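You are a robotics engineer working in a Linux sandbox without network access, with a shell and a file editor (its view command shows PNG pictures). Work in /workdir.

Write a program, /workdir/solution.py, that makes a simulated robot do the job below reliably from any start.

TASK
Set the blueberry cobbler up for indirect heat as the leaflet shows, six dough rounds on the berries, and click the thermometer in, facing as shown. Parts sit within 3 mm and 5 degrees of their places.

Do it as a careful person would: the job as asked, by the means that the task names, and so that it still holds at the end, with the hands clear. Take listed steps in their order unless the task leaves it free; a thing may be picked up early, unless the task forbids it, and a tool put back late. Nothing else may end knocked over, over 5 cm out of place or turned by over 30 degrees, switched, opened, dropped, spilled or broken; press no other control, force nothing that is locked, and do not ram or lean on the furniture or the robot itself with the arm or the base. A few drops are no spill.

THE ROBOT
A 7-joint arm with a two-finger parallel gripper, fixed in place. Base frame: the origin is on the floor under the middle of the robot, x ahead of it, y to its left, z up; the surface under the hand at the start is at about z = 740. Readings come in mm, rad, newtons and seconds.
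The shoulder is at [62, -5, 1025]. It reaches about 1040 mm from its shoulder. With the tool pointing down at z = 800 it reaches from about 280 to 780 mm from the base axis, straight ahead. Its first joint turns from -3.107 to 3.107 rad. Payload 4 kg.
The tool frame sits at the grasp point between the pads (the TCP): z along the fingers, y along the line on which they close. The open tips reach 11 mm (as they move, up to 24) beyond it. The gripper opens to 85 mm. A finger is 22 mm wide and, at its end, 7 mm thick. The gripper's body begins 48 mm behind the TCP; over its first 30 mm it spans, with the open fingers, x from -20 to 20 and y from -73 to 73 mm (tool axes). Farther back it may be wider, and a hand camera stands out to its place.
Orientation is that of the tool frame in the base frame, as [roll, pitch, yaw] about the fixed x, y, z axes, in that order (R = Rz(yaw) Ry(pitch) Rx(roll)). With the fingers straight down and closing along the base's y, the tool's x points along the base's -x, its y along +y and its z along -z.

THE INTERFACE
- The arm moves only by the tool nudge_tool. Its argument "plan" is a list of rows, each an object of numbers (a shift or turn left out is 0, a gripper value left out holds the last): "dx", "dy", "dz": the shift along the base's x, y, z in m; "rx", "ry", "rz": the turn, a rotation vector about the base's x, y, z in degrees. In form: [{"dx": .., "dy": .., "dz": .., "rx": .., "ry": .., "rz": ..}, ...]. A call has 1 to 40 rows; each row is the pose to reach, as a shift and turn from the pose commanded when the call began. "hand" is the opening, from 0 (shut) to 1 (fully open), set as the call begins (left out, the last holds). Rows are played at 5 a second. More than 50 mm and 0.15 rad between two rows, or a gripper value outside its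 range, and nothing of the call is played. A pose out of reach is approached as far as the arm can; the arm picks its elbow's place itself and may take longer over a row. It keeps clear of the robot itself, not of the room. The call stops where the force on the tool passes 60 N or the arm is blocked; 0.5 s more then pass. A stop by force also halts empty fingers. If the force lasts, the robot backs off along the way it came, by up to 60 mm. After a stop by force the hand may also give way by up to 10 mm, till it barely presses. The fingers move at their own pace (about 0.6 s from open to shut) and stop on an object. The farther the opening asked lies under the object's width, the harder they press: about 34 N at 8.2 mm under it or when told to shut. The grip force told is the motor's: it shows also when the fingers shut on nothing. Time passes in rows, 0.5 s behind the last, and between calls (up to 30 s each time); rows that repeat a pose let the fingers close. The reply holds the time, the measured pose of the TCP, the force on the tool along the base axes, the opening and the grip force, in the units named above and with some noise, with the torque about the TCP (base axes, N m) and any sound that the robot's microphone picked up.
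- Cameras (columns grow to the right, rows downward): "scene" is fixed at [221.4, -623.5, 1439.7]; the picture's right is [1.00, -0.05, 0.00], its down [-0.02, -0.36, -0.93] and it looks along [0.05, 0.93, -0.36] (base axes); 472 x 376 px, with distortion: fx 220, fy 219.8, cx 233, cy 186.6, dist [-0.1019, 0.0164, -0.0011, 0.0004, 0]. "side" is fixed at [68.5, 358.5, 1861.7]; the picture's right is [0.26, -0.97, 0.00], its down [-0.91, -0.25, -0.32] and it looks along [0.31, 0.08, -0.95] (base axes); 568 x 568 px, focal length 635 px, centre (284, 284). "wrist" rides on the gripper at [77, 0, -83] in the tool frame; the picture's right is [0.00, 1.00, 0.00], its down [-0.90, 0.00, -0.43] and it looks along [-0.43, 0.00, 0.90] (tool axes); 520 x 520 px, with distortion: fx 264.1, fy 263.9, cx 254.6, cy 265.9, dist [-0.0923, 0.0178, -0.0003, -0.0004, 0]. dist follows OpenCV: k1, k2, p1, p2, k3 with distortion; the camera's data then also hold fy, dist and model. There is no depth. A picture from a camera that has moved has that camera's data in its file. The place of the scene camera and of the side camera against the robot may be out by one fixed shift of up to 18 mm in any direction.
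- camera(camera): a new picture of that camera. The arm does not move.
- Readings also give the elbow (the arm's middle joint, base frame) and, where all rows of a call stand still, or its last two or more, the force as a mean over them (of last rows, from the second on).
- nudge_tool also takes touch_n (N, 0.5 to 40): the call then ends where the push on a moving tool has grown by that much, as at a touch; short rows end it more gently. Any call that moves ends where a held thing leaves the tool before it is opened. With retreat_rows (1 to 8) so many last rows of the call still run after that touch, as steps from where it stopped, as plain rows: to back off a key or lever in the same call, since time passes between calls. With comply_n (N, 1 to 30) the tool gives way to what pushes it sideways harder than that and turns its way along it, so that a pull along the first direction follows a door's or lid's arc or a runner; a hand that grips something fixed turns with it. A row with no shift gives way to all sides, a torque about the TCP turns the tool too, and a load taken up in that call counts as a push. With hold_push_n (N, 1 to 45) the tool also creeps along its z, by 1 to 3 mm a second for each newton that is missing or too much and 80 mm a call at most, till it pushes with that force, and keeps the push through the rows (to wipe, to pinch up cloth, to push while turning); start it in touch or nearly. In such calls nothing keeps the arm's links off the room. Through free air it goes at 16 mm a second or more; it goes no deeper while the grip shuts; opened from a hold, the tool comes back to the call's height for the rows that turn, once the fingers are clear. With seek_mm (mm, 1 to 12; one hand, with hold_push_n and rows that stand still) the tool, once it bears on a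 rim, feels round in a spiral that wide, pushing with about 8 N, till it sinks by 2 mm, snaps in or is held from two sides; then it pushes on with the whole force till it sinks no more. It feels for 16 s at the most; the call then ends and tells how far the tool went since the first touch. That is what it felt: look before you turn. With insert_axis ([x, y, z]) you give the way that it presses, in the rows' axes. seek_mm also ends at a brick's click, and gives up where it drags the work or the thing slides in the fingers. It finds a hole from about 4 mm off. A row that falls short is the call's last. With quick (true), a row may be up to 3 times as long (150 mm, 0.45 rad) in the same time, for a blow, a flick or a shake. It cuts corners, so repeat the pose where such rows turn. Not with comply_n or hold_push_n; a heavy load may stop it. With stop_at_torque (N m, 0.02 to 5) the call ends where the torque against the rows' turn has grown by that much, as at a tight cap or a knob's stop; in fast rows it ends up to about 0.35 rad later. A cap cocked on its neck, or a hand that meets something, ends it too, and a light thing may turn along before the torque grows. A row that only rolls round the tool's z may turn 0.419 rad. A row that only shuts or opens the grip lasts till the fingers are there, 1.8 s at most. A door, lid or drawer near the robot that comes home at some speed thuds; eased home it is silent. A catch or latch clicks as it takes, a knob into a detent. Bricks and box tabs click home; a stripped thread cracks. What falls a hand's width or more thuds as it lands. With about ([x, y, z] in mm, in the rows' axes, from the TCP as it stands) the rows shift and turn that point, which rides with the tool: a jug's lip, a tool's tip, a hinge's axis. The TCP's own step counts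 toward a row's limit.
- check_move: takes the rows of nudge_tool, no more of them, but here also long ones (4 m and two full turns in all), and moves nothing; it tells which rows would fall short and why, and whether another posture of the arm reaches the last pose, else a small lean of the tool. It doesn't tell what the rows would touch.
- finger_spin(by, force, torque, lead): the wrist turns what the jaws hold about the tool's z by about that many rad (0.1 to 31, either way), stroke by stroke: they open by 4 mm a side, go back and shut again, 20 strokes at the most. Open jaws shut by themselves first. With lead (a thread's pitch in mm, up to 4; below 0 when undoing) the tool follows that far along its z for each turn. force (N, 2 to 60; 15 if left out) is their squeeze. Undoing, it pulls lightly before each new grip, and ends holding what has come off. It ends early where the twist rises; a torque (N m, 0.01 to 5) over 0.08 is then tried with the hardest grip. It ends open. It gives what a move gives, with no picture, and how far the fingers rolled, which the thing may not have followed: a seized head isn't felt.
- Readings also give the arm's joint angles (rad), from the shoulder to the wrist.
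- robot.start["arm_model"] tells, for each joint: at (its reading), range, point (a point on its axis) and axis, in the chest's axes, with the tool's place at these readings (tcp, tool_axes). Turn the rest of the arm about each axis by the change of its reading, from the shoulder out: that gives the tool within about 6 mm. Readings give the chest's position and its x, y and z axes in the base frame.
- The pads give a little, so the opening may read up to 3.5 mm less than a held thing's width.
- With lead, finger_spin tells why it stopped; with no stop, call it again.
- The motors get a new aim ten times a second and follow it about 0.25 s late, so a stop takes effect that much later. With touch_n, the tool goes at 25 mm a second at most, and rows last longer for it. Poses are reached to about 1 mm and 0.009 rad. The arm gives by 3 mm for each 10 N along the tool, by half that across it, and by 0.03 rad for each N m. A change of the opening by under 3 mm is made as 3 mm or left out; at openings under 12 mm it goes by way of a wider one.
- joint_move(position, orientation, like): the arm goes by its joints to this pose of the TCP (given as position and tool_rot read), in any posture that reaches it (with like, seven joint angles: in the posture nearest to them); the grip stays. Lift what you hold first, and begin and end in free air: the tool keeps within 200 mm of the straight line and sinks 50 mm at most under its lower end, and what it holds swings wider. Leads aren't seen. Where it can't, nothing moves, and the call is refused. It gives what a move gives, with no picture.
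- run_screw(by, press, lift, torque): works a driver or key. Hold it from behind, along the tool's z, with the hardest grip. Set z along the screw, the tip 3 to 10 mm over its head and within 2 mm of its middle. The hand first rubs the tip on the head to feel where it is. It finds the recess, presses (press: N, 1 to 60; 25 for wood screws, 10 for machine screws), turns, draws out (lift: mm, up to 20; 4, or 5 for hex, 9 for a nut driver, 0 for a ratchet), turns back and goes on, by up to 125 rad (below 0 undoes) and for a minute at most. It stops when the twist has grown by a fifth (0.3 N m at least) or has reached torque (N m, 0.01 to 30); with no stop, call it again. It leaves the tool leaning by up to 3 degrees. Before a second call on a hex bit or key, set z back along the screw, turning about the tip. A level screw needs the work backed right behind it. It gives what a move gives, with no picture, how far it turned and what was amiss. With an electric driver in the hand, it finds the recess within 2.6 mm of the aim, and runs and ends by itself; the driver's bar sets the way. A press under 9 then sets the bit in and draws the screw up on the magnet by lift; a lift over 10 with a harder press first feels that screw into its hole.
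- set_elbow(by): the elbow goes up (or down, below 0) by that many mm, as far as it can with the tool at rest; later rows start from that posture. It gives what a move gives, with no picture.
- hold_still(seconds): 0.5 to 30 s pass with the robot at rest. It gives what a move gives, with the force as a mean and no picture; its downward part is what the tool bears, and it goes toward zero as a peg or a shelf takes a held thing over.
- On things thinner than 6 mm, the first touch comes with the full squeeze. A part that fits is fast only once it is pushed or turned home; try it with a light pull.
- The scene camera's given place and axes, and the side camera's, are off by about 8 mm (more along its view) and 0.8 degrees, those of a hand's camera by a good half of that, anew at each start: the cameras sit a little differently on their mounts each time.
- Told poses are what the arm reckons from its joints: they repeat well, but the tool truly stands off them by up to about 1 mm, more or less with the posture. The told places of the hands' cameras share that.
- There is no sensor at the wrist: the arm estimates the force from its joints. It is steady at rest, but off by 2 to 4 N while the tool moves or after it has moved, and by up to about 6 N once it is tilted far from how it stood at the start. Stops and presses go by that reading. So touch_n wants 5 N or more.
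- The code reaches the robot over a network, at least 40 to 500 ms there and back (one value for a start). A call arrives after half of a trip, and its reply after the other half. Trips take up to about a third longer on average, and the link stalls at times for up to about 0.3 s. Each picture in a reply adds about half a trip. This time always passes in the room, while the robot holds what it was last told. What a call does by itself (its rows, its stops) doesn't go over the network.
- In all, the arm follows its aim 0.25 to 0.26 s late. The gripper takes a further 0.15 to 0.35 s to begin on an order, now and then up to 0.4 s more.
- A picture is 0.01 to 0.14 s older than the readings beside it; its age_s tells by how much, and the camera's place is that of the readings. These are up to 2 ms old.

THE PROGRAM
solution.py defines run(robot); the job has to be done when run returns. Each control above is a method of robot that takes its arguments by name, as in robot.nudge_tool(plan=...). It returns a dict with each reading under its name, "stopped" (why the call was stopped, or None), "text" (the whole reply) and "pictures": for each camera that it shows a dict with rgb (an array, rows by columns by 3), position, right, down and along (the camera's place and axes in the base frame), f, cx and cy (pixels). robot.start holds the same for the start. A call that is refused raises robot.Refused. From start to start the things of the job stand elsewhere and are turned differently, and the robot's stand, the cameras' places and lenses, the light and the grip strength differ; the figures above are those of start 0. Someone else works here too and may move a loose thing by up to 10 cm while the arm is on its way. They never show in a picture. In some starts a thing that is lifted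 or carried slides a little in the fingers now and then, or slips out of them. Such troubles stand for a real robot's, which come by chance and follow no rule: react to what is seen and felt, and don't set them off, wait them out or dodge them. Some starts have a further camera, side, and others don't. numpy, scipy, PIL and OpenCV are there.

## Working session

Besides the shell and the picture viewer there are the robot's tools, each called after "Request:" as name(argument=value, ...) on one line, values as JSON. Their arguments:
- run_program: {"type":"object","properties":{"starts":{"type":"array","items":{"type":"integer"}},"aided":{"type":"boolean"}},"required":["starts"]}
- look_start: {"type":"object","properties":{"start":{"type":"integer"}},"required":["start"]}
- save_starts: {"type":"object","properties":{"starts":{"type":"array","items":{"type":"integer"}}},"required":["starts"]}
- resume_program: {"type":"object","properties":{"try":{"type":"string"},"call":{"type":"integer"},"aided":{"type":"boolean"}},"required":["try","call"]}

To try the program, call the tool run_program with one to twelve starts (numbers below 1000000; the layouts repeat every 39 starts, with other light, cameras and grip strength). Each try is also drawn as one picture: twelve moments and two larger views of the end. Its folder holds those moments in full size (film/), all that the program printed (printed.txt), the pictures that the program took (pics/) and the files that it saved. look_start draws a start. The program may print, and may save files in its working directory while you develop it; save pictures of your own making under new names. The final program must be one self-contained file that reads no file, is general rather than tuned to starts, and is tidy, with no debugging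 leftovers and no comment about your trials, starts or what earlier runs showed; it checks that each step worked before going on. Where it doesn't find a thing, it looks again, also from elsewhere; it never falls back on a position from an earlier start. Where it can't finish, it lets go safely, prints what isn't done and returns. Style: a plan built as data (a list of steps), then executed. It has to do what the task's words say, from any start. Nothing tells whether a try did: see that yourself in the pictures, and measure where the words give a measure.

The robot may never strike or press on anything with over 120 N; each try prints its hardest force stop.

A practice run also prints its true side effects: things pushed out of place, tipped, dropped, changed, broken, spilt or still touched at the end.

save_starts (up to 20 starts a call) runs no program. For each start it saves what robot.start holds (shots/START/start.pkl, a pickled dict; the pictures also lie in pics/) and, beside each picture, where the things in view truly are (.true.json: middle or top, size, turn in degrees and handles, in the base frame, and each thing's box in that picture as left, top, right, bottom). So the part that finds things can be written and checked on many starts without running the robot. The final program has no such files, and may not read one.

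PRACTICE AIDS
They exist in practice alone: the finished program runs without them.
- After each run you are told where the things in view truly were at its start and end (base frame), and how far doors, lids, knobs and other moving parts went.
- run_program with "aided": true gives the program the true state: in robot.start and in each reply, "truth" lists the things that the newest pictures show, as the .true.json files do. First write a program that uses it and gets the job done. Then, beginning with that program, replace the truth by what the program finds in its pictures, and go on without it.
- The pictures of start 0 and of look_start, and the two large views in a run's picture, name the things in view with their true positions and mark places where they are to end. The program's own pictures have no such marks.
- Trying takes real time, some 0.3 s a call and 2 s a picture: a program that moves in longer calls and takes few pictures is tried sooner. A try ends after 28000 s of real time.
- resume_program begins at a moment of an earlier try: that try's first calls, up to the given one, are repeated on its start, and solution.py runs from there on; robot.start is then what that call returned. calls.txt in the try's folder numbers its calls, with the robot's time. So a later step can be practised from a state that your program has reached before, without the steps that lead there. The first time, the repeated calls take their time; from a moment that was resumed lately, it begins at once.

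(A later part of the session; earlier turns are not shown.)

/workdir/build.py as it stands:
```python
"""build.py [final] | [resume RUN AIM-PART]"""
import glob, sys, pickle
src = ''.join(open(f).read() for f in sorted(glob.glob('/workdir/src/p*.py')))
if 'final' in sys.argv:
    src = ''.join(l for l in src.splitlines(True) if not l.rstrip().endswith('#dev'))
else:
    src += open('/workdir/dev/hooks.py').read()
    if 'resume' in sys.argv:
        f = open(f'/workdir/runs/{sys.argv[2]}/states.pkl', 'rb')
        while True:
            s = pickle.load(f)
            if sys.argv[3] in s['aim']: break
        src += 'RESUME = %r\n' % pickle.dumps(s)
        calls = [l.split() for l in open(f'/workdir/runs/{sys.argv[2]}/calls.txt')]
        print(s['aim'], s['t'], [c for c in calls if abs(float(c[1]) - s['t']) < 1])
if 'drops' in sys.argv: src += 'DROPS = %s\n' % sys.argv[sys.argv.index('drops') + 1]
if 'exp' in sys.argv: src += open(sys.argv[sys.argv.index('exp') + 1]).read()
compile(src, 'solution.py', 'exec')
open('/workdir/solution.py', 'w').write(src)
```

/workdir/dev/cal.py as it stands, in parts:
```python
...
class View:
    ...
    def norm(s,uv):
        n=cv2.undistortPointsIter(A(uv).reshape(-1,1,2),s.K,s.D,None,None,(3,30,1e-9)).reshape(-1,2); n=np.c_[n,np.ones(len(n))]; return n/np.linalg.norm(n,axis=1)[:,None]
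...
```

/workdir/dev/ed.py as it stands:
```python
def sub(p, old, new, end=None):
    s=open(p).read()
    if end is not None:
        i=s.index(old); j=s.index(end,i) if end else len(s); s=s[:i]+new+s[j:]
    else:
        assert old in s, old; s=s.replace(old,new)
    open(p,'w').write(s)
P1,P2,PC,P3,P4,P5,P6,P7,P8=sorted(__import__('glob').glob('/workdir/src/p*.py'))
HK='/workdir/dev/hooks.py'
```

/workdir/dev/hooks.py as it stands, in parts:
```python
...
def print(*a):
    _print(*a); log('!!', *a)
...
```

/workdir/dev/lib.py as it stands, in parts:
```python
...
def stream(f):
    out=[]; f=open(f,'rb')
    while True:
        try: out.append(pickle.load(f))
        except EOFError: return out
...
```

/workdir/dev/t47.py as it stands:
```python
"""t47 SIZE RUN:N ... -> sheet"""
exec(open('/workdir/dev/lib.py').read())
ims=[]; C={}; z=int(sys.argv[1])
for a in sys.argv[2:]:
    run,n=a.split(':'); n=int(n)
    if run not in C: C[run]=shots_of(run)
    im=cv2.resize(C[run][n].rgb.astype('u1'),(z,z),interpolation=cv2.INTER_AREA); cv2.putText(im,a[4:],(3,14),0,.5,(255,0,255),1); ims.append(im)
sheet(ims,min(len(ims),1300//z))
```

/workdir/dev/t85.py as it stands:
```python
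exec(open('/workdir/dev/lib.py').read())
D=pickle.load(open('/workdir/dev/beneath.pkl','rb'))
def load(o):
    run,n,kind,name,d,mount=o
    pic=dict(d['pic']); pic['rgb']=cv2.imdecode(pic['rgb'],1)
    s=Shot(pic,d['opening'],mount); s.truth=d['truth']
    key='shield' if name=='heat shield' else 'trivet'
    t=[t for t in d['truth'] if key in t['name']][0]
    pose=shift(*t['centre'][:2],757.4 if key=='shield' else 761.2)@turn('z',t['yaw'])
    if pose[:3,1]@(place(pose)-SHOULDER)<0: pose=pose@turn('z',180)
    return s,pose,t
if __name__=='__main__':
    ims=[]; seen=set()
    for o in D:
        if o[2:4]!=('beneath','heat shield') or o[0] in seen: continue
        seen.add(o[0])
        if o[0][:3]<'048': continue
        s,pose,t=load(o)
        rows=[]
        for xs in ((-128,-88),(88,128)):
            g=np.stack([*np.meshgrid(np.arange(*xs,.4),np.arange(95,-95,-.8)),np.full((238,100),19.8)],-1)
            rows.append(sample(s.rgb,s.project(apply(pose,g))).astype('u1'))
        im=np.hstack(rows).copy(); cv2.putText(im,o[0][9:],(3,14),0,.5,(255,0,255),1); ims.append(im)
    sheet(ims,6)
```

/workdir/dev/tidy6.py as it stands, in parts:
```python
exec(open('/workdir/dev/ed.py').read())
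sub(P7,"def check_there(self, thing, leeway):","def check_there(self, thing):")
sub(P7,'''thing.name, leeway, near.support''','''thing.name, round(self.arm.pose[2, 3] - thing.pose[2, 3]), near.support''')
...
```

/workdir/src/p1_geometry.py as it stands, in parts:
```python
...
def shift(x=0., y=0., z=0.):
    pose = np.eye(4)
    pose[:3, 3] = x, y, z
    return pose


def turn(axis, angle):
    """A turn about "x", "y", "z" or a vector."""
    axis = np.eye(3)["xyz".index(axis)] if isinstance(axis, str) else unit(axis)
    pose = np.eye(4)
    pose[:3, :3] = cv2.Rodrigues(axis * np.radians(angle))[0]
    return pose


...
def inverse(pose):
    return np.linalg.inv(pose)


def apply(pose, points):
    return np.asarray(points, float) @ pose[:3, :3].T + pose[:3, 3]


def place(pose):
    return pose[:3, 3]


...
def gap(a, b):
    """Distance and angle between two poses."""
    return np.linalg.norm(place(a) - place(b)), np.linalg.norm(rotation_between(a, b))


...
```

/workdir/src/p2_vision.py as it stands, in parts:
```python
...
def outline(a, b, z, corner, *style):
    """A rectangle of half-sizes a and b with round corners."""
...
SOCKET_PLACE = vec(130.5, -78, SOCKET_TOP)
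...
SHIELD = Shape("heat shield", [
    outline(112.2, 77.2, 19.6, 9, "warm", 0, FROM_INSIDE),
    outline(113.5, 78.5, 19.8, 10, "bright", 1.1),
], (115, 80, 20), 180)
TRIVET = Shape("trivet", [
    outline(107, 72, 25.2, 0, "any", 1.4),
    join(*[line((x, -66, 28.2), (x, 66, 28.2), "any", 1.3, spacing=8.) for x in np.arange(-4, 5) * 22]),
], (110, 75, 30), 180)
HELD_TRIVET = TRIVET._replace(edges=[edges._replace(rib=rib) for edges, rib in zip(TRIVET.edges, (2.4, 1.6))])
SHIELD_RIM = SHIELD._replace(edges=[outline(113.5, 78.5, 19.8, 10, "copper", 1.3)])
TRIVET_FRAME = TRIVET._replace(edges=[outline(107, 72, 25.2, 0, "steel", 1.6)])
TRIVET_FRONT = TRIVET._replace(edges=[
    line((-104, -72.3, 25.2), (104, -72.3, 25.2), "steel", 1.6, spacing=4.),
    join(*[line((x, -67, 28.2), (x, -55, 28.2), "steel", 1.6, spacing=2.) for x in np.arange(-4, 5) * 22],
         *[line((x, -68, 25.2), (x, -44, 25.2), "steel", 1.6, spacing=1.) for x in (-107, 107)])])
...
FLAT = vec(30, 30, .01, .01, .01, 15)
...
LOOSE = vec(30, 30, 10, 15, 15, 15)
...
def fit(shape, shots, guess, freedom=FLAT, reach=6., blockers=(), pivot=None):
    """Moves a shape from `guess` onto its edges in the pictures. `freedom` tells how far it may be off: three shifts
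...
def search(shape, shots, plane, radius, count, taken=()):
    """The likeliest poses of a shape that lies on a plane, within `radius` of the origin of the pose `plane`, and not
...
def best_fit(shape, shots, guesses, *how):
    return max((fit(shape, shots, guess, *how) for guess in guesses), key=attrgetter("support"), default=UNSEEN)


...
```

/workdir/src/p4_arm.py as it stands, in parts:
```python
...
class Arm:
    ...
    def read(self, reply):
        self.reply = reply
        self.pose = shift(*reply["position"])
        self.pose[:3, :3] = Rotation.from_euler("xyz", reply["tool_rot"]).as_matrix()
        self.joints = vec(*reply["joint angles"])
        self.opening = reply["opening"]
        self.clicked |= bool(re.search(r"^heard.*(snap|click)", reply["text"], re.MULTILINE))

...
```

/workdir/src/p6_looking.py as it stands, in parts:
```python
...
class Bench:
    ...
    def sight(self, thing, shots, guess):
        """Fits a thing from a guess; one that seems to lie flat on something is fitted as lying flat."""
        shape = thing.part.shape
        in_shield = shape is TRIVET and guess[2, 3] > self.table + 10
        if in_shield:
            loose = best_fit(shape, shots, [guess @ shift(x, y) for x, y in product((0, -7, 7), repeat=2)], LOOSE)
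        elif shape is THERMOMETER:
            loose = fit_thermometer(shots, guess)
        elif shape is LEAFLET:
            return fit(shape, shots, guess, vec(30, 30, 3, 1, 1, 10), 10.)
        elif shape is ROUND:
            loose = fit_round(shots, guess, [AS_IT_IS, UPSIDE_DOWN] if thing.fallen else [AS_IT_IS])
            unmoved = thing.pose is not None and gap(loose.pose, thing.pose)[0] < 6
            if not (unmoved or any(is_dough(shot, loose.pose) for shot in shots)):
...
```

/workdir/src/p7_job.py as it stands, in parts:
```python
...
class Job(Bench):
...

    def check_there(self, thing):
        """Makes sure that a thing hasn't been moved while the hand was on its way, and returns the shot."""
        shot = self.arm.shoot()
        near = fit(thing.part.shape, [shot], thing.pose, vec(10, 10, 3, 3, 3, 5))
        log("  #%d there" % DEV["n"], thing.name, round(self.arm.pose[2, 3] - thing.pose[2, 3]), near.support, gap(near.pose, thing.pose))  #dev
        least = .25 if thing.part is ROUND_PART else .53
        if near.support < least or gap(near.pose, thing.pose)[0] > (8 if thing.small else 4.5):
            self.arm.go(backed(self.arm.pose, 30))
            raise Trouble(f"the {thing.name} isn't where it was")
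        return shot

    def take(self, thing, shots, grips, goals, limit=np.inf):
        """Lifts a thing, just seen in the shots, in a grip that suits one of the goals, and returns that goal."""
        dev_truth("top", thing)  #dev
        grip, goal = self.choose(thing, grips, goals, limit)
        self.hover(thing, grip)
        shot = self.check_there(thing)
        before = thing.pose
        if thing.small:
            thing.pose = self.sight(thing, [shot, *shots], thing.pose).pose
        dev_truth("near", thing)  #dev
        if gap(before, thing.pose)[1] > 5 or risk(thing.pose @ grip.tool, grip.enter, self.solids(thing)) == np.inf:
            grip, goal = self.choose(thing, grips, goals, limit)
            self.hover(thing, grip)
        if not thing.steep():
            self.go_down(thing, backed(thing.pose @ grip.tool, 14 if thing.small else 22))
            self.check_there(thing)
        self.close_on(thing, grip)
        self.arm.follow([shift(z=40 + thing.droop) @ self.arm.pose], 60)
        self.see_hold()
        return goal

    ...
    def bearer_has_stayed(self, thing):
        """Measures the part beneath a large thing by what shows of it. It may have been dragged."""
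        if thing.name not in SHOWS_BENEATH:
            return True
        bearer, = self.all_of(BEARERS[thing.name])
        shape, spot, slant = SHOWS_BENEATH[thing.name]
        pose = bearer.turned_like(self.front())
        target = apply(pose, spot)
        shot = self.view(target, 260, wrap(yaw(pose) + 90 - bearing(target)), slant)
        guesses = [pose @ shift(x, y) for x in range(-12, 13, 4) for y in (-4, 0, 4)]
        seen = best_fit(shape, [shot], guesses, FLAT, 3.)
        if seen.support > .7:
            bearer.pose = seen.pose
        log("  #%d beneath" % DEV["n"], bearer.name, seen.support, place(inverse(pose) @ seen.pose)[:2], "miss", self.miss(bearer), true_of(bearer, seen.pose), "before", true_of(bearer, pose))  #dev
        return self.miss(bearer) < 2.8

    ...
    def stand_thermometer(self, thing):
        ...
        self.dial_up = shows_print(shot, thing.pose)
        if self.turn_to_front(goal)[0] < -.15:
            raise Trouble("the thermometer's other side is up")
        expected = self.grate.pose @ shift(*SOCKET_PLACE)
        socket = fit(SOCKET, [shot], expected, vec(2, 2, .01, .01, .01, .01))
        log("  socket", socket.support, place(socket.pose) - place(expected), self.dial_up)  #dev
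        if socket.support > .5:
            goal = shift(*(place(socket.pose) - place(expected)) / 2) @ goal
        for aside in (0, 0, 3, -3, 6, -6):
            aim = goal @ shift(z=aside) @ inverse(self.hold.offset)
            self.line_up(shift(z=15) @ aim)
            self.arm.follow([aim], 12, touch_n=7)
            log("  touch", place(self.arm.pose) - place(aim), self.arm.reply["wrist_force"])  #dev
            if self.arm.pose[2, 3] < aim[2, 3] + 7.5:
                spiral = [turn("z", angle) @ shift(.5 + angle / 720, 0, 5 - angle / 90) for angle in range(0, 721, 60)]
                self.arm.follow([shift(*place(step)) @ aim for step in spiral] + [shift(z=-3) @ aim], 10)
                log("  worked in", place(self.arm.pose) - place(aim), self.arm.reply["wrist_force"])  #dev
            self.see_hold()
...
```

```bash
cd /workdir; cat > dev/t87.py <<'E'
exec(open('/workdir/dev/t85.py').read().split("if __name__")[0])
R=[];names=[]
for o in D:
    if o[2:4]!=('beneath','trivet') or o[0][:3]<'045': continue
    s,pose,t=load(o)
    if t['tilt']>1: continue
    names.append(o[:2])
    F=[fit(TRIVET_FRONT,[s],pose@shift(x,y),FLAT,3.) for x in range(-12,13,4) for y in (-4,0,4)]
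    E=np.array([place(inverse(pose)@f.pose)[:2] for f in F]); S=np.array([f.support for f in F])
    good=np.hypot(*E.T)<2.6; b=S.argmax()
    R.append((*E[b],S[good].max() if good.any() else 0,S[~good].max() if (~good).any() else 0))
r=np.array(R); m=r[:,2]-r[:,3]; ok=m>0
print('trivet',len(r),'wrong',(~ok).sum(),'margin pct',np.percentile(m,[0,5,20,50]),'good sup',np.percentile(r[:,2],[0,5,50]),'bad',np.percentile(r[:,3],[50,95,100]),'err mean',r[ok,:2].mean(0),'sd',r[ok,:2].std(0))
print('    ',[(names[i],r[i].round(2).tolist()) for i in np.argsort(m)[:3]])
R=[];names=[]
for o in D:
    if o[2:4]!=('sits','heat shield') or o[0][:3]<'045': continue
    s,pose,t=load(o)
    if t['tilt']>1: continue
    names.append(o[:2])
    G=list(product((0,-7,7),repeat=2))
    F=[fit(SHIELD,[s],pose@shift(x,y),LOOSE) for x,y in G]
    E=np.array([place(inverse(pose)@f.pose)[:2] for f in F]); S=np.array([f.support for f in F])
    good=np.hypot(*E.T)<3; b=S.argmax()
    R.append((*E[b],S[good].max() if good.any() else 0,S[~good].max() if (~good).any() else 0,good.mean(),good[0]))
r=np.array(R); m=r[:,2]-r[:,3]; ok=m>0
print('shield',len(r),'wrong',(~ok).sum(),'margin pct',np.percentile(m,[0,5,20,50]),'good sup',np.percentile(r[:,2],[0,5,50]),'bad',np.percentile(r[:,3],[50,95,100]),'share good',r[:,4].mean(),r[:,5].mean())
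print('    ',[(names[i],r[i].round(2).tolist()) for i in np.argsort(m)[:3]])
E
time python3 dev/t87.py; python3 dev/rep.py 049 | cut -c1-200 | tail -40
```

```text
trivet 53 wrong 0 margin pct [0.19 0.22 0.27 0.31] good sup [0.83 0.84 0.99] bad [0.66 0.74 0.8 ] err mean [ 0.54 -0.53] sd [0.6  0.44]
     [(('048_start93', 26), [0.24, -0.22, 0.83, 0.64]), (('049_start93', 29), [0.16, -0.23, 0.94, 0.74]), (('049_start99', 29), [-1.24, -0.58, 1.0, 0.8])]
shield 42 wrong 0 margin pct [0.11 0.12 0.17 0.23] good sup [0.89 0.91 0.96] bad [0.73 0.83 0.85] share good 0.25925925925925924 1.0
     [(('049_start99', 15), [-0.49, -0.18, 0.96, 0.85, 0.22, 1.0]), (('048_start91', 14), [0.6, 0.18, 0.95, 0.83, 0.11, 1.0]), (('049_start102', 15), [-0.5, -0.04, 0.94, 0.82, 0.33, 1.0])]
  rounds 40.9/1.4 42.0/1.2 40.2/1.1 41.6/1.1 42.0/1.0 40.9/1.9
  END shi 0.5 z767 a0 | tri 0.5 z776 a0 | dis 1.8 z817 a0 | rou 1.1 z835 | rou 1.6 z835 | rou 1.1 z835 | rou 0.5 z835 | rou 1.4 z835 | rou 0.5 z835 | the 1.0 z798 a0
##### 049_start97 == None t 566.50
dish on the trivet t  #28 sits dish (0 0) 0.81 miss 2.66 [ 1.  -2.5] err [ 0.4 -1.  -0.4] yaw -0.4 truetilt 0
front middle dough ro nudge 234.30 stopped in row 1: the held thing left the tool; th ()  (273.86 93.68) (-1.30 0.80 -0.30) 40.30 1.60
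front left dough roun nudge 278.20 stopped in row 10: the held thing left the tool; t ()  (77.03 6.61) (-2.80 -0.80 1.10) 41.20 0.10
front left dough roun lost 41.20 0.10
front left dough roun !! Trouble with the front left dough round: the dough round isn't in the fingers.
front left dough roun grip dough round lean 12 (0.42 1.51)
front left dough roun grip dough round lean 12 (0.12 1.78)
  snap 0.00 -2.00 17.30) 13.90 39.9
  rounds 40.3/1.0 41.5/0.5 41.5/1.1 41.9/0.6 40.9/1.5 41.9/0.5 40.9/2.1
  END shi 1.3 z767 a-1 | tri 1.6 z776 a-1 | dis 1.6 z817 a0 | rou 1.4 z835 | rou 0.6 z835 | rou 0.5 z835 | rou 0.5 z835 | rou 2.4 z835 | rou 1.3 z835 | the 0.4 z798 a0
##### 049_start98 == None t 603.50
heat shield on the gr #14 hold (0.93 False [1.9 0.1 4. ] [-0.1 -0.7  0.3]) 3.20 27.40 err [ 0.2  0.2 -3.1] yaw -0.0 truetilt 1
dish on the trivet t  nudge 167.20 stopped in row 4: the force on the tool changed by ()  (6.34 0.24) (-0.10 -0.50 -4.60) 4.10 28.40
dish on the trivet t  #28 sits dish (0 0) 0.81 miss 3.38 [ 2.4 -2.4] err [-0.8 -1.6 -0.5] yaw 0.2 truetilt 0
dish on the trivet t  #35 sits dish (0 0) 0.82 miss 2.38 [-1.1 -1.3] err [ 0.1 -1.4 -0.5] yaw 0.2 truetilt 0
back middle dough rou #69 sits dough round (56 -28) 0.82 miss 2.11 [ 0.2 -1.2] err [-0.6 -0.3 -0.5] yaw 0.0 truetilt 0
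back right dough roun #81 sits dough round (-56 -28) 0.90 miss 2.18 [-1.  -0.4] err [-1.2 -0.5 -0.5] yaw 0.0 truetilt 0
thermometer clicked i grip thermometer lean 50 (0 1.58)
thermometer clicked i nudge 507.70 stopped in row 6: the held thing left the tool; th ()  (0.57 0.11) (3.40 -3.10 1.70) 30.40 0.00
thermometer clicked i lost 30.40 0.00
thermometer clicked i !! Trouble with the thermometer clicked in, facing the front: the thermometer isn't in the fingers.
thermometer clicked i grip thermometer lean 50 (0 1.60)
thermometer clicked i #93 hold (0.80 True [ 0.1 -0.   0.2] [ 0.   0.3 -3.9]) 45.50 31.50 err [-0.3  0.5 -0.4] yaw 1.2 truetilt 91
thermometer clicked i #94 hold (0.83 True [ 0.6 -0.4 -1. ] [ 0.1 -0.7 -5.3]) 45.50 32.20 err [ 0.1  1.  -0.1] yaw -55.0 truetilt 1
thermometer clicked i #95 hold (0.63 True [ 0.6 -0.4 -1.6] [ 0.1 -2.7 -5.7]) 45.50 31.40 err [-0.8  1.2 -0.1] yaw -23.0 truetilt 1
  snap -1.60 -0.70 7.40) 13.90 31.9
  rounds 42.0/1.0 41.2/2.3 42.3/0.5 42.0/1.3 42.3/1.4 41.2/1.6
  END shi 0.5 z767 a0 | tri 1.5 z776 a0 | dis 1.1 z817 a0 | rou 1.1 z835 | rou 1.9 z835 | rou 0.5 z835 | rou 0.5 z835 | rou 1.1 z835 | rou 1.8 z835 | the 0.6 z798 a0
##### 049_start99 == None t 612.30
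dish on the trivet t  #27 hold (0.63 False [ 1.  -0.1  1.4] [21.  -0.4  0.3]) 5.90 32.10 err [0.9 1.8 3.3] yaw -0.3 truetilt 18
dish on the trivet t  nudge 157.60 stopped in row 11: the force on the tool changed b ()  (11.30 0.41) (0.10 3.20 -1.60) 4.00 29.60
dish on the trivet t  #28 sits dish (0 0) 0.93 miss 6.42 [ 4.2 -4.9] err [0.9 0.7 1.7] yaw -0.1 truetilt 0
back middle dough rou #60 sits dough round (0 28) 0.90 miss 2.15 [ 0.9 -2. ] err [ 0.2 -0.1  0.6] yaw 0.0 truetilt 0
thermometer clicked i grip thermometer lean 50 (0 1.61)
  snap -2.10 -0.50 15.70) 13.90 33.2
  rounds 40.9/2.0 41.9/1.4 41.2/1.4 41.9/0.7 41.9/0.7 41.5/1.6 41.5/1.3
  END shi 2.2 z767 a0 | tri 2.3 z776 a0 | dis 1.4 z817 a-1 | rou 2.3 z835 | rou 2.4 z835 | rou 1.1 z835 | rou 1.0 z835 | rou 1.3 z835 | rou 0.5 z835 | the 1.3 z798 a0
real	0m13.100s
user	0m12.968s
sys	0m0.116s
```

```bash
cd /workdir; cat > dev/t88.py <<'E'
exec(open('/workdir/dev/lib.py').read())
D=stream('/workdir/runs/049_start100/shots.pkl')
last=None
for d in D:
    g=[t for t in d['truth'] if 'baking' in t['name']]
    if g and (g[0]['centre'],g[0]['yaw'])!=last: last=g[0]['centre'],g[0]['yaw']; print(d['n'],round(d['t']),last)
    if 606<d['n']<628:
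        t=[t for t in d['truth'] if 'thermo' in t['name']][0]
        G=shift(*last[0][:2],740)@turn('z',last[1])
        S=min([apply(G@turn('z',a),SOCKET_PLACE) for a in (0,180)],key=lambda p:np.linalg.norm(p-t['centre']))
        print('   ',d['n'],(t['centre']-S).round(1),t['tilt'],t['yaw'])
E
python3 dev/t88.py; grep -h "touch \[" runs/04[5-9]*/log.txt | cut -c1-60 | awk '{print}' | head -70; python3 dev/t47.py 640 049_start100:607 049_start100:608
```

```text
1 7 ([486.0, 443.0, 757.0], -88.0)
171 899 ([485.0, 443.0, 757.0], -88.0)
285 1495 ([484.0, 443.0, 757.0], -88.0)
463 2432 ([483.0, 443.0, 757.0], -88.0)
    607 [ 1.4  3.1 54. ] 1 72.0
    608 [ 0.4  3.1 38. ] 0 73.0
    609 [ 1.4  3.1 58. ] 0 73.0
    610 [ 0.4  2.1 37. ] 0 73.0
    611 [ 0.4  3.1 58. ] 0 73.0
    612 [-2.6  4.1 39. ] 0 73.0
    613 [-2.6  3.1 58. ] 0 73.0
    614 [ 2.4  3.1 38. ] 1 73.0
    615 [ 2.4  3.1 58. ] 1 73.0
    616 [-5.6  5.1 39. ] 1 72.0
    617 [-5.6  4.1 58. ] 1 72.0
    618 [ 6.4  1.1 39. ] 1 72.0
    619 [ 5.4  1.1 58. ] 1 72.0
    620 [ 216.4 -229.9   -6. ] 92 -170.0
    621 [ 216.4 -229.9  -26. ] 91 -170.0
    622 [ 216.4 -229.9  -26. ] 91 -170.0
    623 [ 216.4 -229.9  -26. ] 91 -170.0
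    624 [ 216.4 -229.9  -26. ] 91 -170.0
    625 [ 217.4 -229.9   13. ] 91 -170.0
    626 [ 1.4  3.1 54. ] 1 82.0
    627 [ 1.4  1.1 30. ] 3 82.0
  touch [ 0.  -0.2  3.7]
  touch [-0.3 -0.6  3.5]
  touch [0.3 0.4 1.2]
  touch [0.7 0.3 4.6]
  touch [1.7 0.4 4.2] (-0.60 -2.00 0.90)
  touch [-0.   0.4  1.4] (-0.40 -0.20 4.20)
  touch [-0.6 -0.3  1.9] (-2.50 2.80 3.20)
  touch [ 0.7 -0.2  2.8] (-0.60 -1.70 -0.10)
  touch [1.2 0.2 1.3] (-3.00 -2.80 2.90)
  touch [ 0.5 -0.1  2. ] (2.00 -1.20 3.80)
  touch [ 0.2 -0.1  1.2] (0.30 -3.10 2.90)
  touch [-0.5  0.   4.9] (-0.70 0.30 1.10)
  touch [0.7 0.2 9.2] (0.30 -2.00 0.50)
  touch [-1.1  0.6  5.2] (-1.00 -2.70 2.80)
  touch [0.1 0.4 4. ] (2.10 -2.60 -0.40)
  touch [-0.2 -0.9  3.7] (-0.50 2.00 4.80)
  touch [0.1 0.3 4.6] (1.20 1.20 1.70)
  touch [ 0.2 -1.   4.7] (0.10 -0.60 0.90)
  touch [-0.1  0.5  4.1] (-3.00 -2.10 -0.20)
  touch [ 0.3 -0.1  1.7] (5.00 1.20 4.00)
  touch [-0.  -0.5  7.9] (-0.10 0.60 -0.20)
  touch [-0.4 -0.5  7.6] (0.20 0.40 -1.10)
  touch [-0.3 -0.2  8.8] (-1.20 -0.50 0.40)
  touch [-0.4  0.7  8.6] (-1.10 2.30 0.40)
  touch [-0.5  0.2  8.7] (-0.40 1.80 -1.70)
  touch [-0.1 -0.1  8.5] (-0.80 0.70 -0.40)
  touch [ 0.  -1.4  2.7] (0.40 1.10 0.80)
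  touch [-0.5  0.2  4.7] (0.00 -1.10 -0.30)
  touch [-0.1  0.1  3.8] (0.80 -0.50 -1.30)
  touch [-0.1 -0.2  3.3] (0.00 -0.50 -1.70)
  touch [-0.2 -0.3  3.7] (-2.70 0.00 0.70)
  touch [-0.2  0.7  4.5] (-0.80 1.60 -5.10)
  touch [ 0.1 -0.3  1.6] (0.80 -1.00 4.90)
  touch [-0.3 -0.1  4.6] (-2.70 -3.30 6.20)
  touch [-0.2 -0.1  1.1] (2.20 -1.80 3.70)
  touch [-0.2  0.6  3. ] (-2.00 4.50 3.60)
```

View /workdir/dev/v2.png

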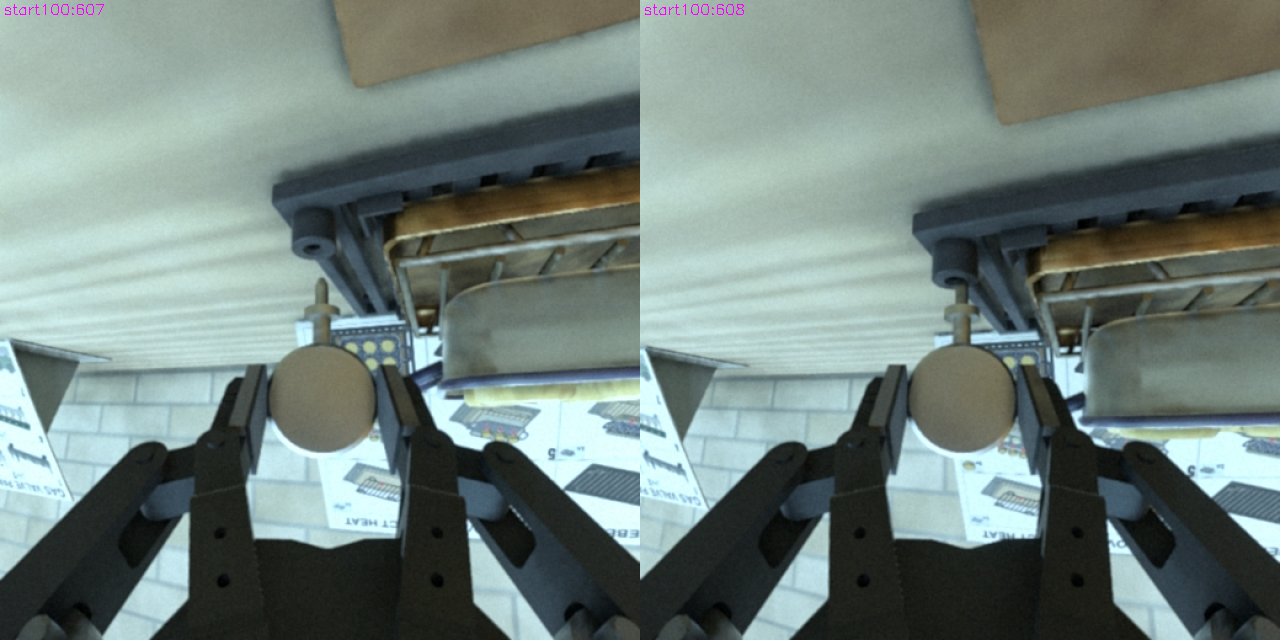

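```bash
cd /workdir; cat > dev/e90.py <<'E'
exec(open('/workdir/dev/ed.py').read())
sub(P2,'SHIELD_RIM = SHIELD._replace(edges=[outline(113.5, 78.5, 19.8, 10, "copper", 1.3)])',
 'SHIELD_RIM = SHIELD._replace(edges=[outline(113.5, 78.5, 19.8, 10, "copper", 1.3), outline(115, 80, 19.8, 11, "bright")])')
sub(P7,'''        guesses = [pose @ shift(x, y) for x in range(-12, 13, 4) for y in (-4, 0, 4)]
        seen = best_fit(shape, [shot], guesses, FLAT, 3.)
        if seen.support > .7:
''','''        guesses = [pose @ shift(x, y) for x in range(-12, 13, 4) for y in (-4, 0, 4)]
        moved, unmoved = (best_fit(shape, [shot], starts, FLAT, 3.) for starts in (guesses, [pose]))
        seen = moved if moved.support > unmoved.support + .04 else unmoved
        if seen.support > .68:
''')
sub(P6,'''        in_shield = shape is TRIVET and guess[2, 3] > self.table + 10
        if in_shield:
''','''        on_grate = shape in (SHIELD, TRIVET) and guess[2, 3] > self.table + 10
        if on_grate:
''')
sub(P6,'''            if in_shield:
''','''            if on_grate and shape is TRIVET:
''')
sub(P6,'shape in (SHIELD, TRIVET) and','shape.name in (SHIELD.name, TRIVET.name) and')
sub(P7,'''        for aside in (0, 0, 3, -3, 6, -6):
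            aim = goal @ shift(z=aside) @ inverse(self.hold.offset)''','''        for aside in (0, 0), (0, 0), (0, 3), (0, -3), (3, 0), (-3, 0), (0, 6), (0, -6):
            aim = goal @ shift(0, *aside) @ inverse(self.hold.offset)''')
sub(P7,'''    def check_there(self, thing):''','''    def check_there(self, thing, leeway):''')
sub(P7,'''gap(near.pose, thing.pose)[0] > (8 if thing.small else 4.5):''','''gap(near.pose, thing.pose)[0] > leeway:''')
sub(P7,'''        shot = self.check_there(thing)
''','''        shot = self.check_there(thing, 8 if thing.small else 5.5)
''')
sub(P7,'''            self.check_there(thing)
''','''            self.check_there(thing, 9)
''')
E
python3 dev/e90.py; grep -h " there " runs/04[89]*/log.txt | python3 -c "
import sys,re,collections,numpy as np
R=collections.defaultdict(list)
for l in sys.stdin:
    m=re.search(r'there ([a-z ]+) (\d+) ([\d.]+) \(([\d.]+) ([\d.]+)\)',l)
    if m: R[m[1]].append([float(x) for x in m.groups()[1:]])
for k,r in R.items():
    r=np.array(r); h=(r[:,0].min()+r[:,0].max())/2
    for nm,s in (('hi',r[:,0]>h),('lo',r[:,0]<=h)): print(k,nm,s.sum(),'sup',np.sort(r[s,1])[:4],'gap',np.sort(r[s,2])[-5:])
"; python3 build.py; python3 dev/lint.py; grep -n "def shift" -A4 src/p1_geometry.py; awk 'length>120' src/*.py | grep -v "#dev" | head
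```

```text
heat shield hi 36 sup [0.04 0.78 0.82 0.87] gap [1.38 1.41 1.54 1.66 2.43]
heat shield lo 35 sup [0.8  0.84 0.84 0.89] gap [1.34 1.44 2.3  2.42 2.54]
trivet hi 64 sup [0.84 0.85 0.85 0.85] gap [0.97 1.05 1.08 1.22 1.32]
trivet lo 64 sup [0.76 0.76 0.77 0.77] gap [1.13 1.15 1.19 1.19 1.19]
dish hi 22 sup [0.7  0.77 0.78 0.79] gap [2.14 2.17 2.21 2.33 2.4 ]
dish lo 22 sup [0.64 0.66 0.66 0.67] gap [2.77 3.14 3.38 4.58 5.7 ]
dough round hi 67 sup [0.   0.57 0.57 0.63] gap [2.8  3.65 4.29 4.61 4.68]
dough round lo 66 sup [0.52 0.55 0.56 0.58] gap [2.28 2.55 2.58 2.76 3.3 ]
thermometer hi 18 sup [0.78 0.87 0.87 0.88] gap [1.88 1.92 2.19 2.52 3.18]
thermometer lo 18 sup [0.8  0.8  0.81 0.83] gap [2.05 2.1  2.13 2.16 3.07]
unused import time
unused import os
unused def dev_extra
unused local dev_shot shot
unused local dev_nudge options
unused local see_hold dev_seen
336 121 SHIELD_RIM = SHIELD._replace(edges=[outline(113.5, 78.5, 19.8, 10, "copper", 1.3), outline(115, 80, 19.8, 11, "bright")])
DEV 841         dev_shot(self, reply, shot)  #dev
DEV 851         dev_nudge(self, poses, options)  #dev
DEV 882             log("joint_move refused", place(goal), joints)  #dev
DEV 1146             dev_seek(thing, found)  #dev
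DEV 1214             log("far view", azimuth, best.support)  #dev
DEV 1237         log("grate", place(grate.pose), yaw(grate.pose), grate.support, sockets, len(shots))  #dev
DEV 1256                     dev_truth("found", thing)  #dev
DEV 1332         log("  by joints", extra, max(tilt(pose @ hold.offset) for pose in way))  #dev
1363 127 log("  grip", thing.name, "lean", round(tilt(grip.tool @ turn("x", 180))), (grip.cost, cost - grip.cost))  #dev
DEV 1363                 log("  grip", thing.name, "lean", round(tilt(grip.tool @ turn("x", 180))), (grip.cost, cost - grip.cost))  #dev
1381 145 log("  shut", self.arm.opening, self.arm.reply["gripper_force"], self.arm.reply["wrist_force"], place(self.arm.pose) - place(tool))  #dev
DEV 1381         log("  shut", self.arm.opening, self.arm.reply["gripper_force"], self.arm.reply["wrist_force"], place(self.arm.pose) - place(tool))  #dev
1393 144 log("  #%d there" % DEV["n"], thing.name, round(self.arm.pose[2, 3] - thing.pose[2, 3]), near.support, gap(near.pose, thing.pose))  #dev
DEV 1393         log("  #%d there" % DEV["n"], thing.name, round(self.arm.pose[2, 3] - thing.pose[2, 3]), near.support, gap(near.pose, thing.pose))  #dev
DEV 1402         dev_truth("top", thing)  #dev
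DEV 1409         dev_truth("near", thing)  #dev
DEV 1430         log("  lost", self.arm.opening, self.arm.reply["gripper_force"])  #dev
1438 135 log("  #%d round" % DEV["n"], support, self.arm.opening, self.arm.reply["gripper_force"], true_of(self.hold.thing, pose))  #dev
DEV 1438         log("  #%d round" % DEV["n"], support, self.arm.opening, self.arm.reply["gripper_force"], true_of(self.hold.thing, pose))  #dev
DEV 1467                 dev_seen = seen.support, moved, step[:3], step[3:]  #dev
DEV 1468         dev_hold(self, taken, locals().get("dev_seen"))  #dev
DEV 1492         log("  way", most)  #dev
DEV 1507             dev_drop(self, way)  #dev
1539 183 log("  lowered", place(touch) - place(rest), place(self.arm.pose) - place(rest), self.arm.reply["wrist_force"][2], self.arm.opening, self.arm.reply["g
DEV 1539             log("  lowered", place(touch) - place(rest), place(self.arm.pose) - place(rest), self.arm.reply["wrist_force"][2], self.arm.opening, self.arm.reply["gripper_force"])  #dev
DEV 1544             log("  #%d down" % DEV["n"], seen.support, slide)  #dev
DEV 1621         log("  grate", grate.support, gap(grate.pose, self.grate.pose))  #dev
DEV 1639             dev_inspect(self, thing, sighting)  #dev
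1656 198 log("  #%d beneath" % DEV["n"], bearer.name, seen.support, place(inverse(pose) @ seen.pose)[:2], "miss", self.miss(bearer), true_of(bearer, seen.pose)
DEV 1656         log("  #%d beneath" % DEV["n"], bearer.name, seen.support, place(inverse(pose) @ seen.pose)[:2], "miss", self.miss(bearer), true_of(bearer, seen.pose), "before", true_of(bearer, pose))  #dev
DEV 1685             dev_drag(self, thing)  #dev
DEV 1761         log("  socket", socket.support, place(socket.pose) - place(expected), self.dial_up)  #dev
DEV 1768             log("  touch", place(self.arm.pose) - place(aim), self.arm.reply["wrist_force"])  #dev
DEV 1772                 log("  worked in", place(self.arm.pose) - place(aim), self.arm.reply["wrist_force"])  #dev
DEV 1775             log("  tip", tip, tilt(thing.pose @ inverse(UPRIGHT)))  #dev
1793 152 log("  press", self.arm.pose[2, 3] - self.table, (place(self.arm.pose) - place(start))[:2], self.arm.reply["wrist_force"], bool(hard))  #dev
DEV 1793             log("  press", self.arm.pose[2, 3] - self.table, (place(self.arm.pose) - place(start))[:2], self.arm.reply["wrist_force"], bool(hard))  #dev
DEV 1866             if not isinstance(trouble, Trouble): log("!! BUG", __import__("traceback").format_exc())  #dev
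DEV 1873     plan = dev_start(job, PLAN)  #dev
DEV 1875         if step not in plan: continue  #dev
DEV 1876         dev_step(job, step)  #dev
DEV 1880     dev_step(job, None)  #dev
DEV 1884 # ---- dev hooks
DEV 1887 DEV = dict(n=0, truth=[], arm=None, log=None)
DEV 1893 def log(*a):
DEV 1894     if DEV['log'] is None: DEV['log'] = open('log.txt', 'a')
DEV 1895     DEV['log'].write(' '.join(fmt(x) for x in a) + '\n'); DEV['log'].flush()
DEV 1898     _print(*a); log('!!', *a)
DEV 1899 def dev_shot(arm, reply, shot):
DEV 1900     DEV['n'] += 1; DEV['truth'] = reply.get('truth') or []
1902 176 with open('shots.pkl', 'ab') as f: pickle.dump(dict(n=DEV['n'], pic=pic, opening=arm.opening, mount=arm.mount, truth=DEV['truth'], tool=arm.pose, t=ar
DEV 1902     with open('shots.pkl', 'ab') as f: pickle.dump(dict(n=DEV['n'], pic=pic, opening=arm.opening, mount=arm.mount, truth=DEV['truth'], tool=arm.pose, t=arm.reply['time_s']), f)
DEV 1903 def dev_nudge(arm, poses, options):
1904 122 if arm.reply['elbow'][2] < 1080 and gap(poses[0], poses[-1])[0] > 30: log('    elbow', arm.reply['elbow'], arm.joints)
DEV 1904     if arm.reply['elbow'][2] < 1080 and gap(poses[0], poses[-1])[0] > 30: log('    elbow', arm.reply['elbow'], arm.joints)
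1907 188 log('    nudge', r['time_s'], str(r['stopped'])[:50], heard, 'reach!' * ('out of reach' in r['text']), gap(arm.pose, poses[-1]), r['wrist_force'], r['
DEV 1907         log('    nudge', r['time_s'], str(r['stopped'])[:50], heard, 'reach!' * ('out of reach' in r['text']), gap(arm.pose, poses[-1]), r['wrist_force'], r['opening'], r['gripper_force'])
1909 124 key = {'heat shield': 'shield', 'dough round': 'round', 'grate': 'baking', 'block': 'stand'}.get(thing.name, thing.name)
1910 178 mid = apply(pose, {'thermometer': (15.5, 0, 0), 'leaflet': (0, 96, 132), 'grate': (0, 0, 17), 'dough round': (0, 0, 0)}.get(thing.name, (0, 0, thing.p
DEV 1911     L = [t for t in DEV['truth'] if key in t['name']]
1914 186 return 'err %s yaw %.1f truetilt %s' % (mid - t['centre'], 0 if thing.name == 'dough round' else wrap(2 * (yaw(pose) - t['yaw'] - 90 * (thing.name == 
DEV 1915 def dev_truth(tag, thing):
1916 123 log('  #%d' % DEV['n'], tag, thing.name, place(thing.pose), 'tilt %.1f' % tilt(thing.pose), true_of(thing, thing.pose))
DEV 1916     log('  #%d' % DEV['n'], tag, thing.name, place(thing.pose), 'tilt %.1f' % tilt(thing.pose), true_of(thing, thing.pose))
DEV 1917 def dev_seek(thing, sightings):
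DEV 1918     log('    seek', thing.name, sorted([s.support for s in sightings])[::-1][:6])
DEV 1919 def dev_hold(job, before, seen):
1921 122 log('  #%d' % DEV['n'], 'hold', seen, job.arm.opening, job.arm.reply['gripper_force'], true_of(h.thing, h.thing.pose))
DEV 1921     log('  #%d' % DEV['n'], 'hold', seen, job.arm.opening, job.arm.reply['gripper_force'], true_of(h.thing, h.thing.pose))
1922 154 with open('holds.pkl', 'ab') as f: pickle.dump(dict(n=DEV['n'], kind='hold', name=h.thing.name, expected=job.arm.pose @ before, seen=h.thing.pose), f)
DEV 1922     with open('holds.pkl', 'ab') as f: pickle.dump(dict(n=DEV['n'], kind='hold', name=h.thing.name, expected=job.arm.pose @ before, seen=h.thing.pose), f)
DEV 1923 def dev_extra(job, kind):
DEV 1925     log('  #%d' % DEV['n'], kind, true_of(h.thing, job.arm.pose @ h.offset))
1926 157 with open('holds.pkl', 'ab') as f: pickle.dump(dict(n=DEV['n'], kind=kind, name=h.thing.name, expected=job.arm.pose @ h.offset, grate=job.grate.pose),
DEV 1926     with open('holds.pkl', 'ab') as f: pickle.dump(dict(n=DEV['n'], kind=kind, name=h.thing.name, expected=job.arm.pose @ h.offset, grate=job.grate.pose), f)
DEV 1927 def dev_inspect(job, thing, sighting):
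DEV 1928     DEV.setdefault('seen', {}); key = (thing.name, thing.spot); m = job.miss(thing)
DEV 1929     if abs(DEV['seen'].get(key, -9) - m) < .5 and sighting.support > thing.part.sure: return
DEV 1930     DEV['seen'][key] = m
1931 191 log('  #%d' % DEV['n'], 'sits', thing.name, thing.spot, sighting.support, 'miss', job.miss(thing), (place(thing.pose) - place(job.places_of(thing)[0])
DEV 1931     log('  #%d' % DEV['n'], 'sits', thing.name, thing.spot, sighting.support, 'miss', job.miss(thing), (place(thing.pose) - place(job.places_of(thing)[0]))[:2], true_of(thing, sighting.pose))
1932 152 PARTS = {p.shape.name: p for p in (GRATE_PART, SHIELD_PART, TRIVET_PART, DISH_PART, ROUND_PART, THERMOMETER_PART, BOARD_PART, BLOCK_PART, LEAFLET_PART
DEV 1933 def dev_step(job, step):
DEV 1934     log('==', step and step.aim, 't', job.arm.reply['time_s'])
1935 211 state = dict(aim=step and step.aim, t=job.arm.reply['time_s'], mount=job.arm.mount, table=job.table, area=job.area, walls=[tuple(w) for w in job.walls
DEV 1937 def dev_start(job, plan):
1939 162 s = pickle.loads(RESUME); job.arm.mount = s['mount']; job.table = s['table']; job.area = s['area'].reshape(-1, 2); job.walls = [Solid(*w) for w in s['
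DEV 1945 def dev_drag(job, thing):
DEV 1946     if DROPS.get('drag') and thing.part is DISH_PART and not DEV.get('dragged'):
DEV 1947         DEV['dragged'] = 1; tv, = job.all_of(TRIVET_PART); P = tv.turned_like(job.front()); job.arm.set_opening(0)
DEV 1951         job.arm.go(tool(124), shift(z=70) @ tool(124), speed=50); log('  DRAG')
DEV 1952 def dev_drop(job, way):
DEV 1955     rng = DEV.setdefault('rng', np.random.default_rng(int(abs(job.grate.pose[0, 3]) * 1000) + DROPS.get('seed', 0)))
DEV 1956     done = DEV.setdefault('dropped', set())
1960 142 arm.nudge([blend(way[k - 1], way[k], 1 + min(1, 7 / (1e-6 + gap(way[k - 1], way[k])[1])))], hand=min(arm.opening + 14, 85) / FULL_OPENING)
DEV 1962     log('  DROP', h.thing.name, k, place(arm.pose @ h.offset) - (0, 0, job.table))
45:def shift(x=0., y=0., z=0.):
46-    pose = np.eye(4)
47-    pose[:3, 3] = x, y, z
48-    return pose
49-
SHIELD_RIM = SHIELD._replace(edges=[outline(113.5, 78.5, 19.8, 10, "copper", 1.3), outline(115, 80, 19.8, 11, "bright")])
```

```bash
cd /workdir; cat > dev/e91.py <<'E'
exec(open('/workdir/dev/ed.py').read())
sub(P2,'"copper", 1.3), outline(115, 80, 19.8, 11, "bright")])','"copper", 1.3),\n                                    outline(115, 80, 19.8, 11, "bright")])')
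sub(P7,'8 if thing.small else 5.5','8 if thing.small else 4.5')
E
python3 dev/e91.py; python3 build.py final; python3 dev/lint.py; python3 build.py
```

```text
(no output)
```

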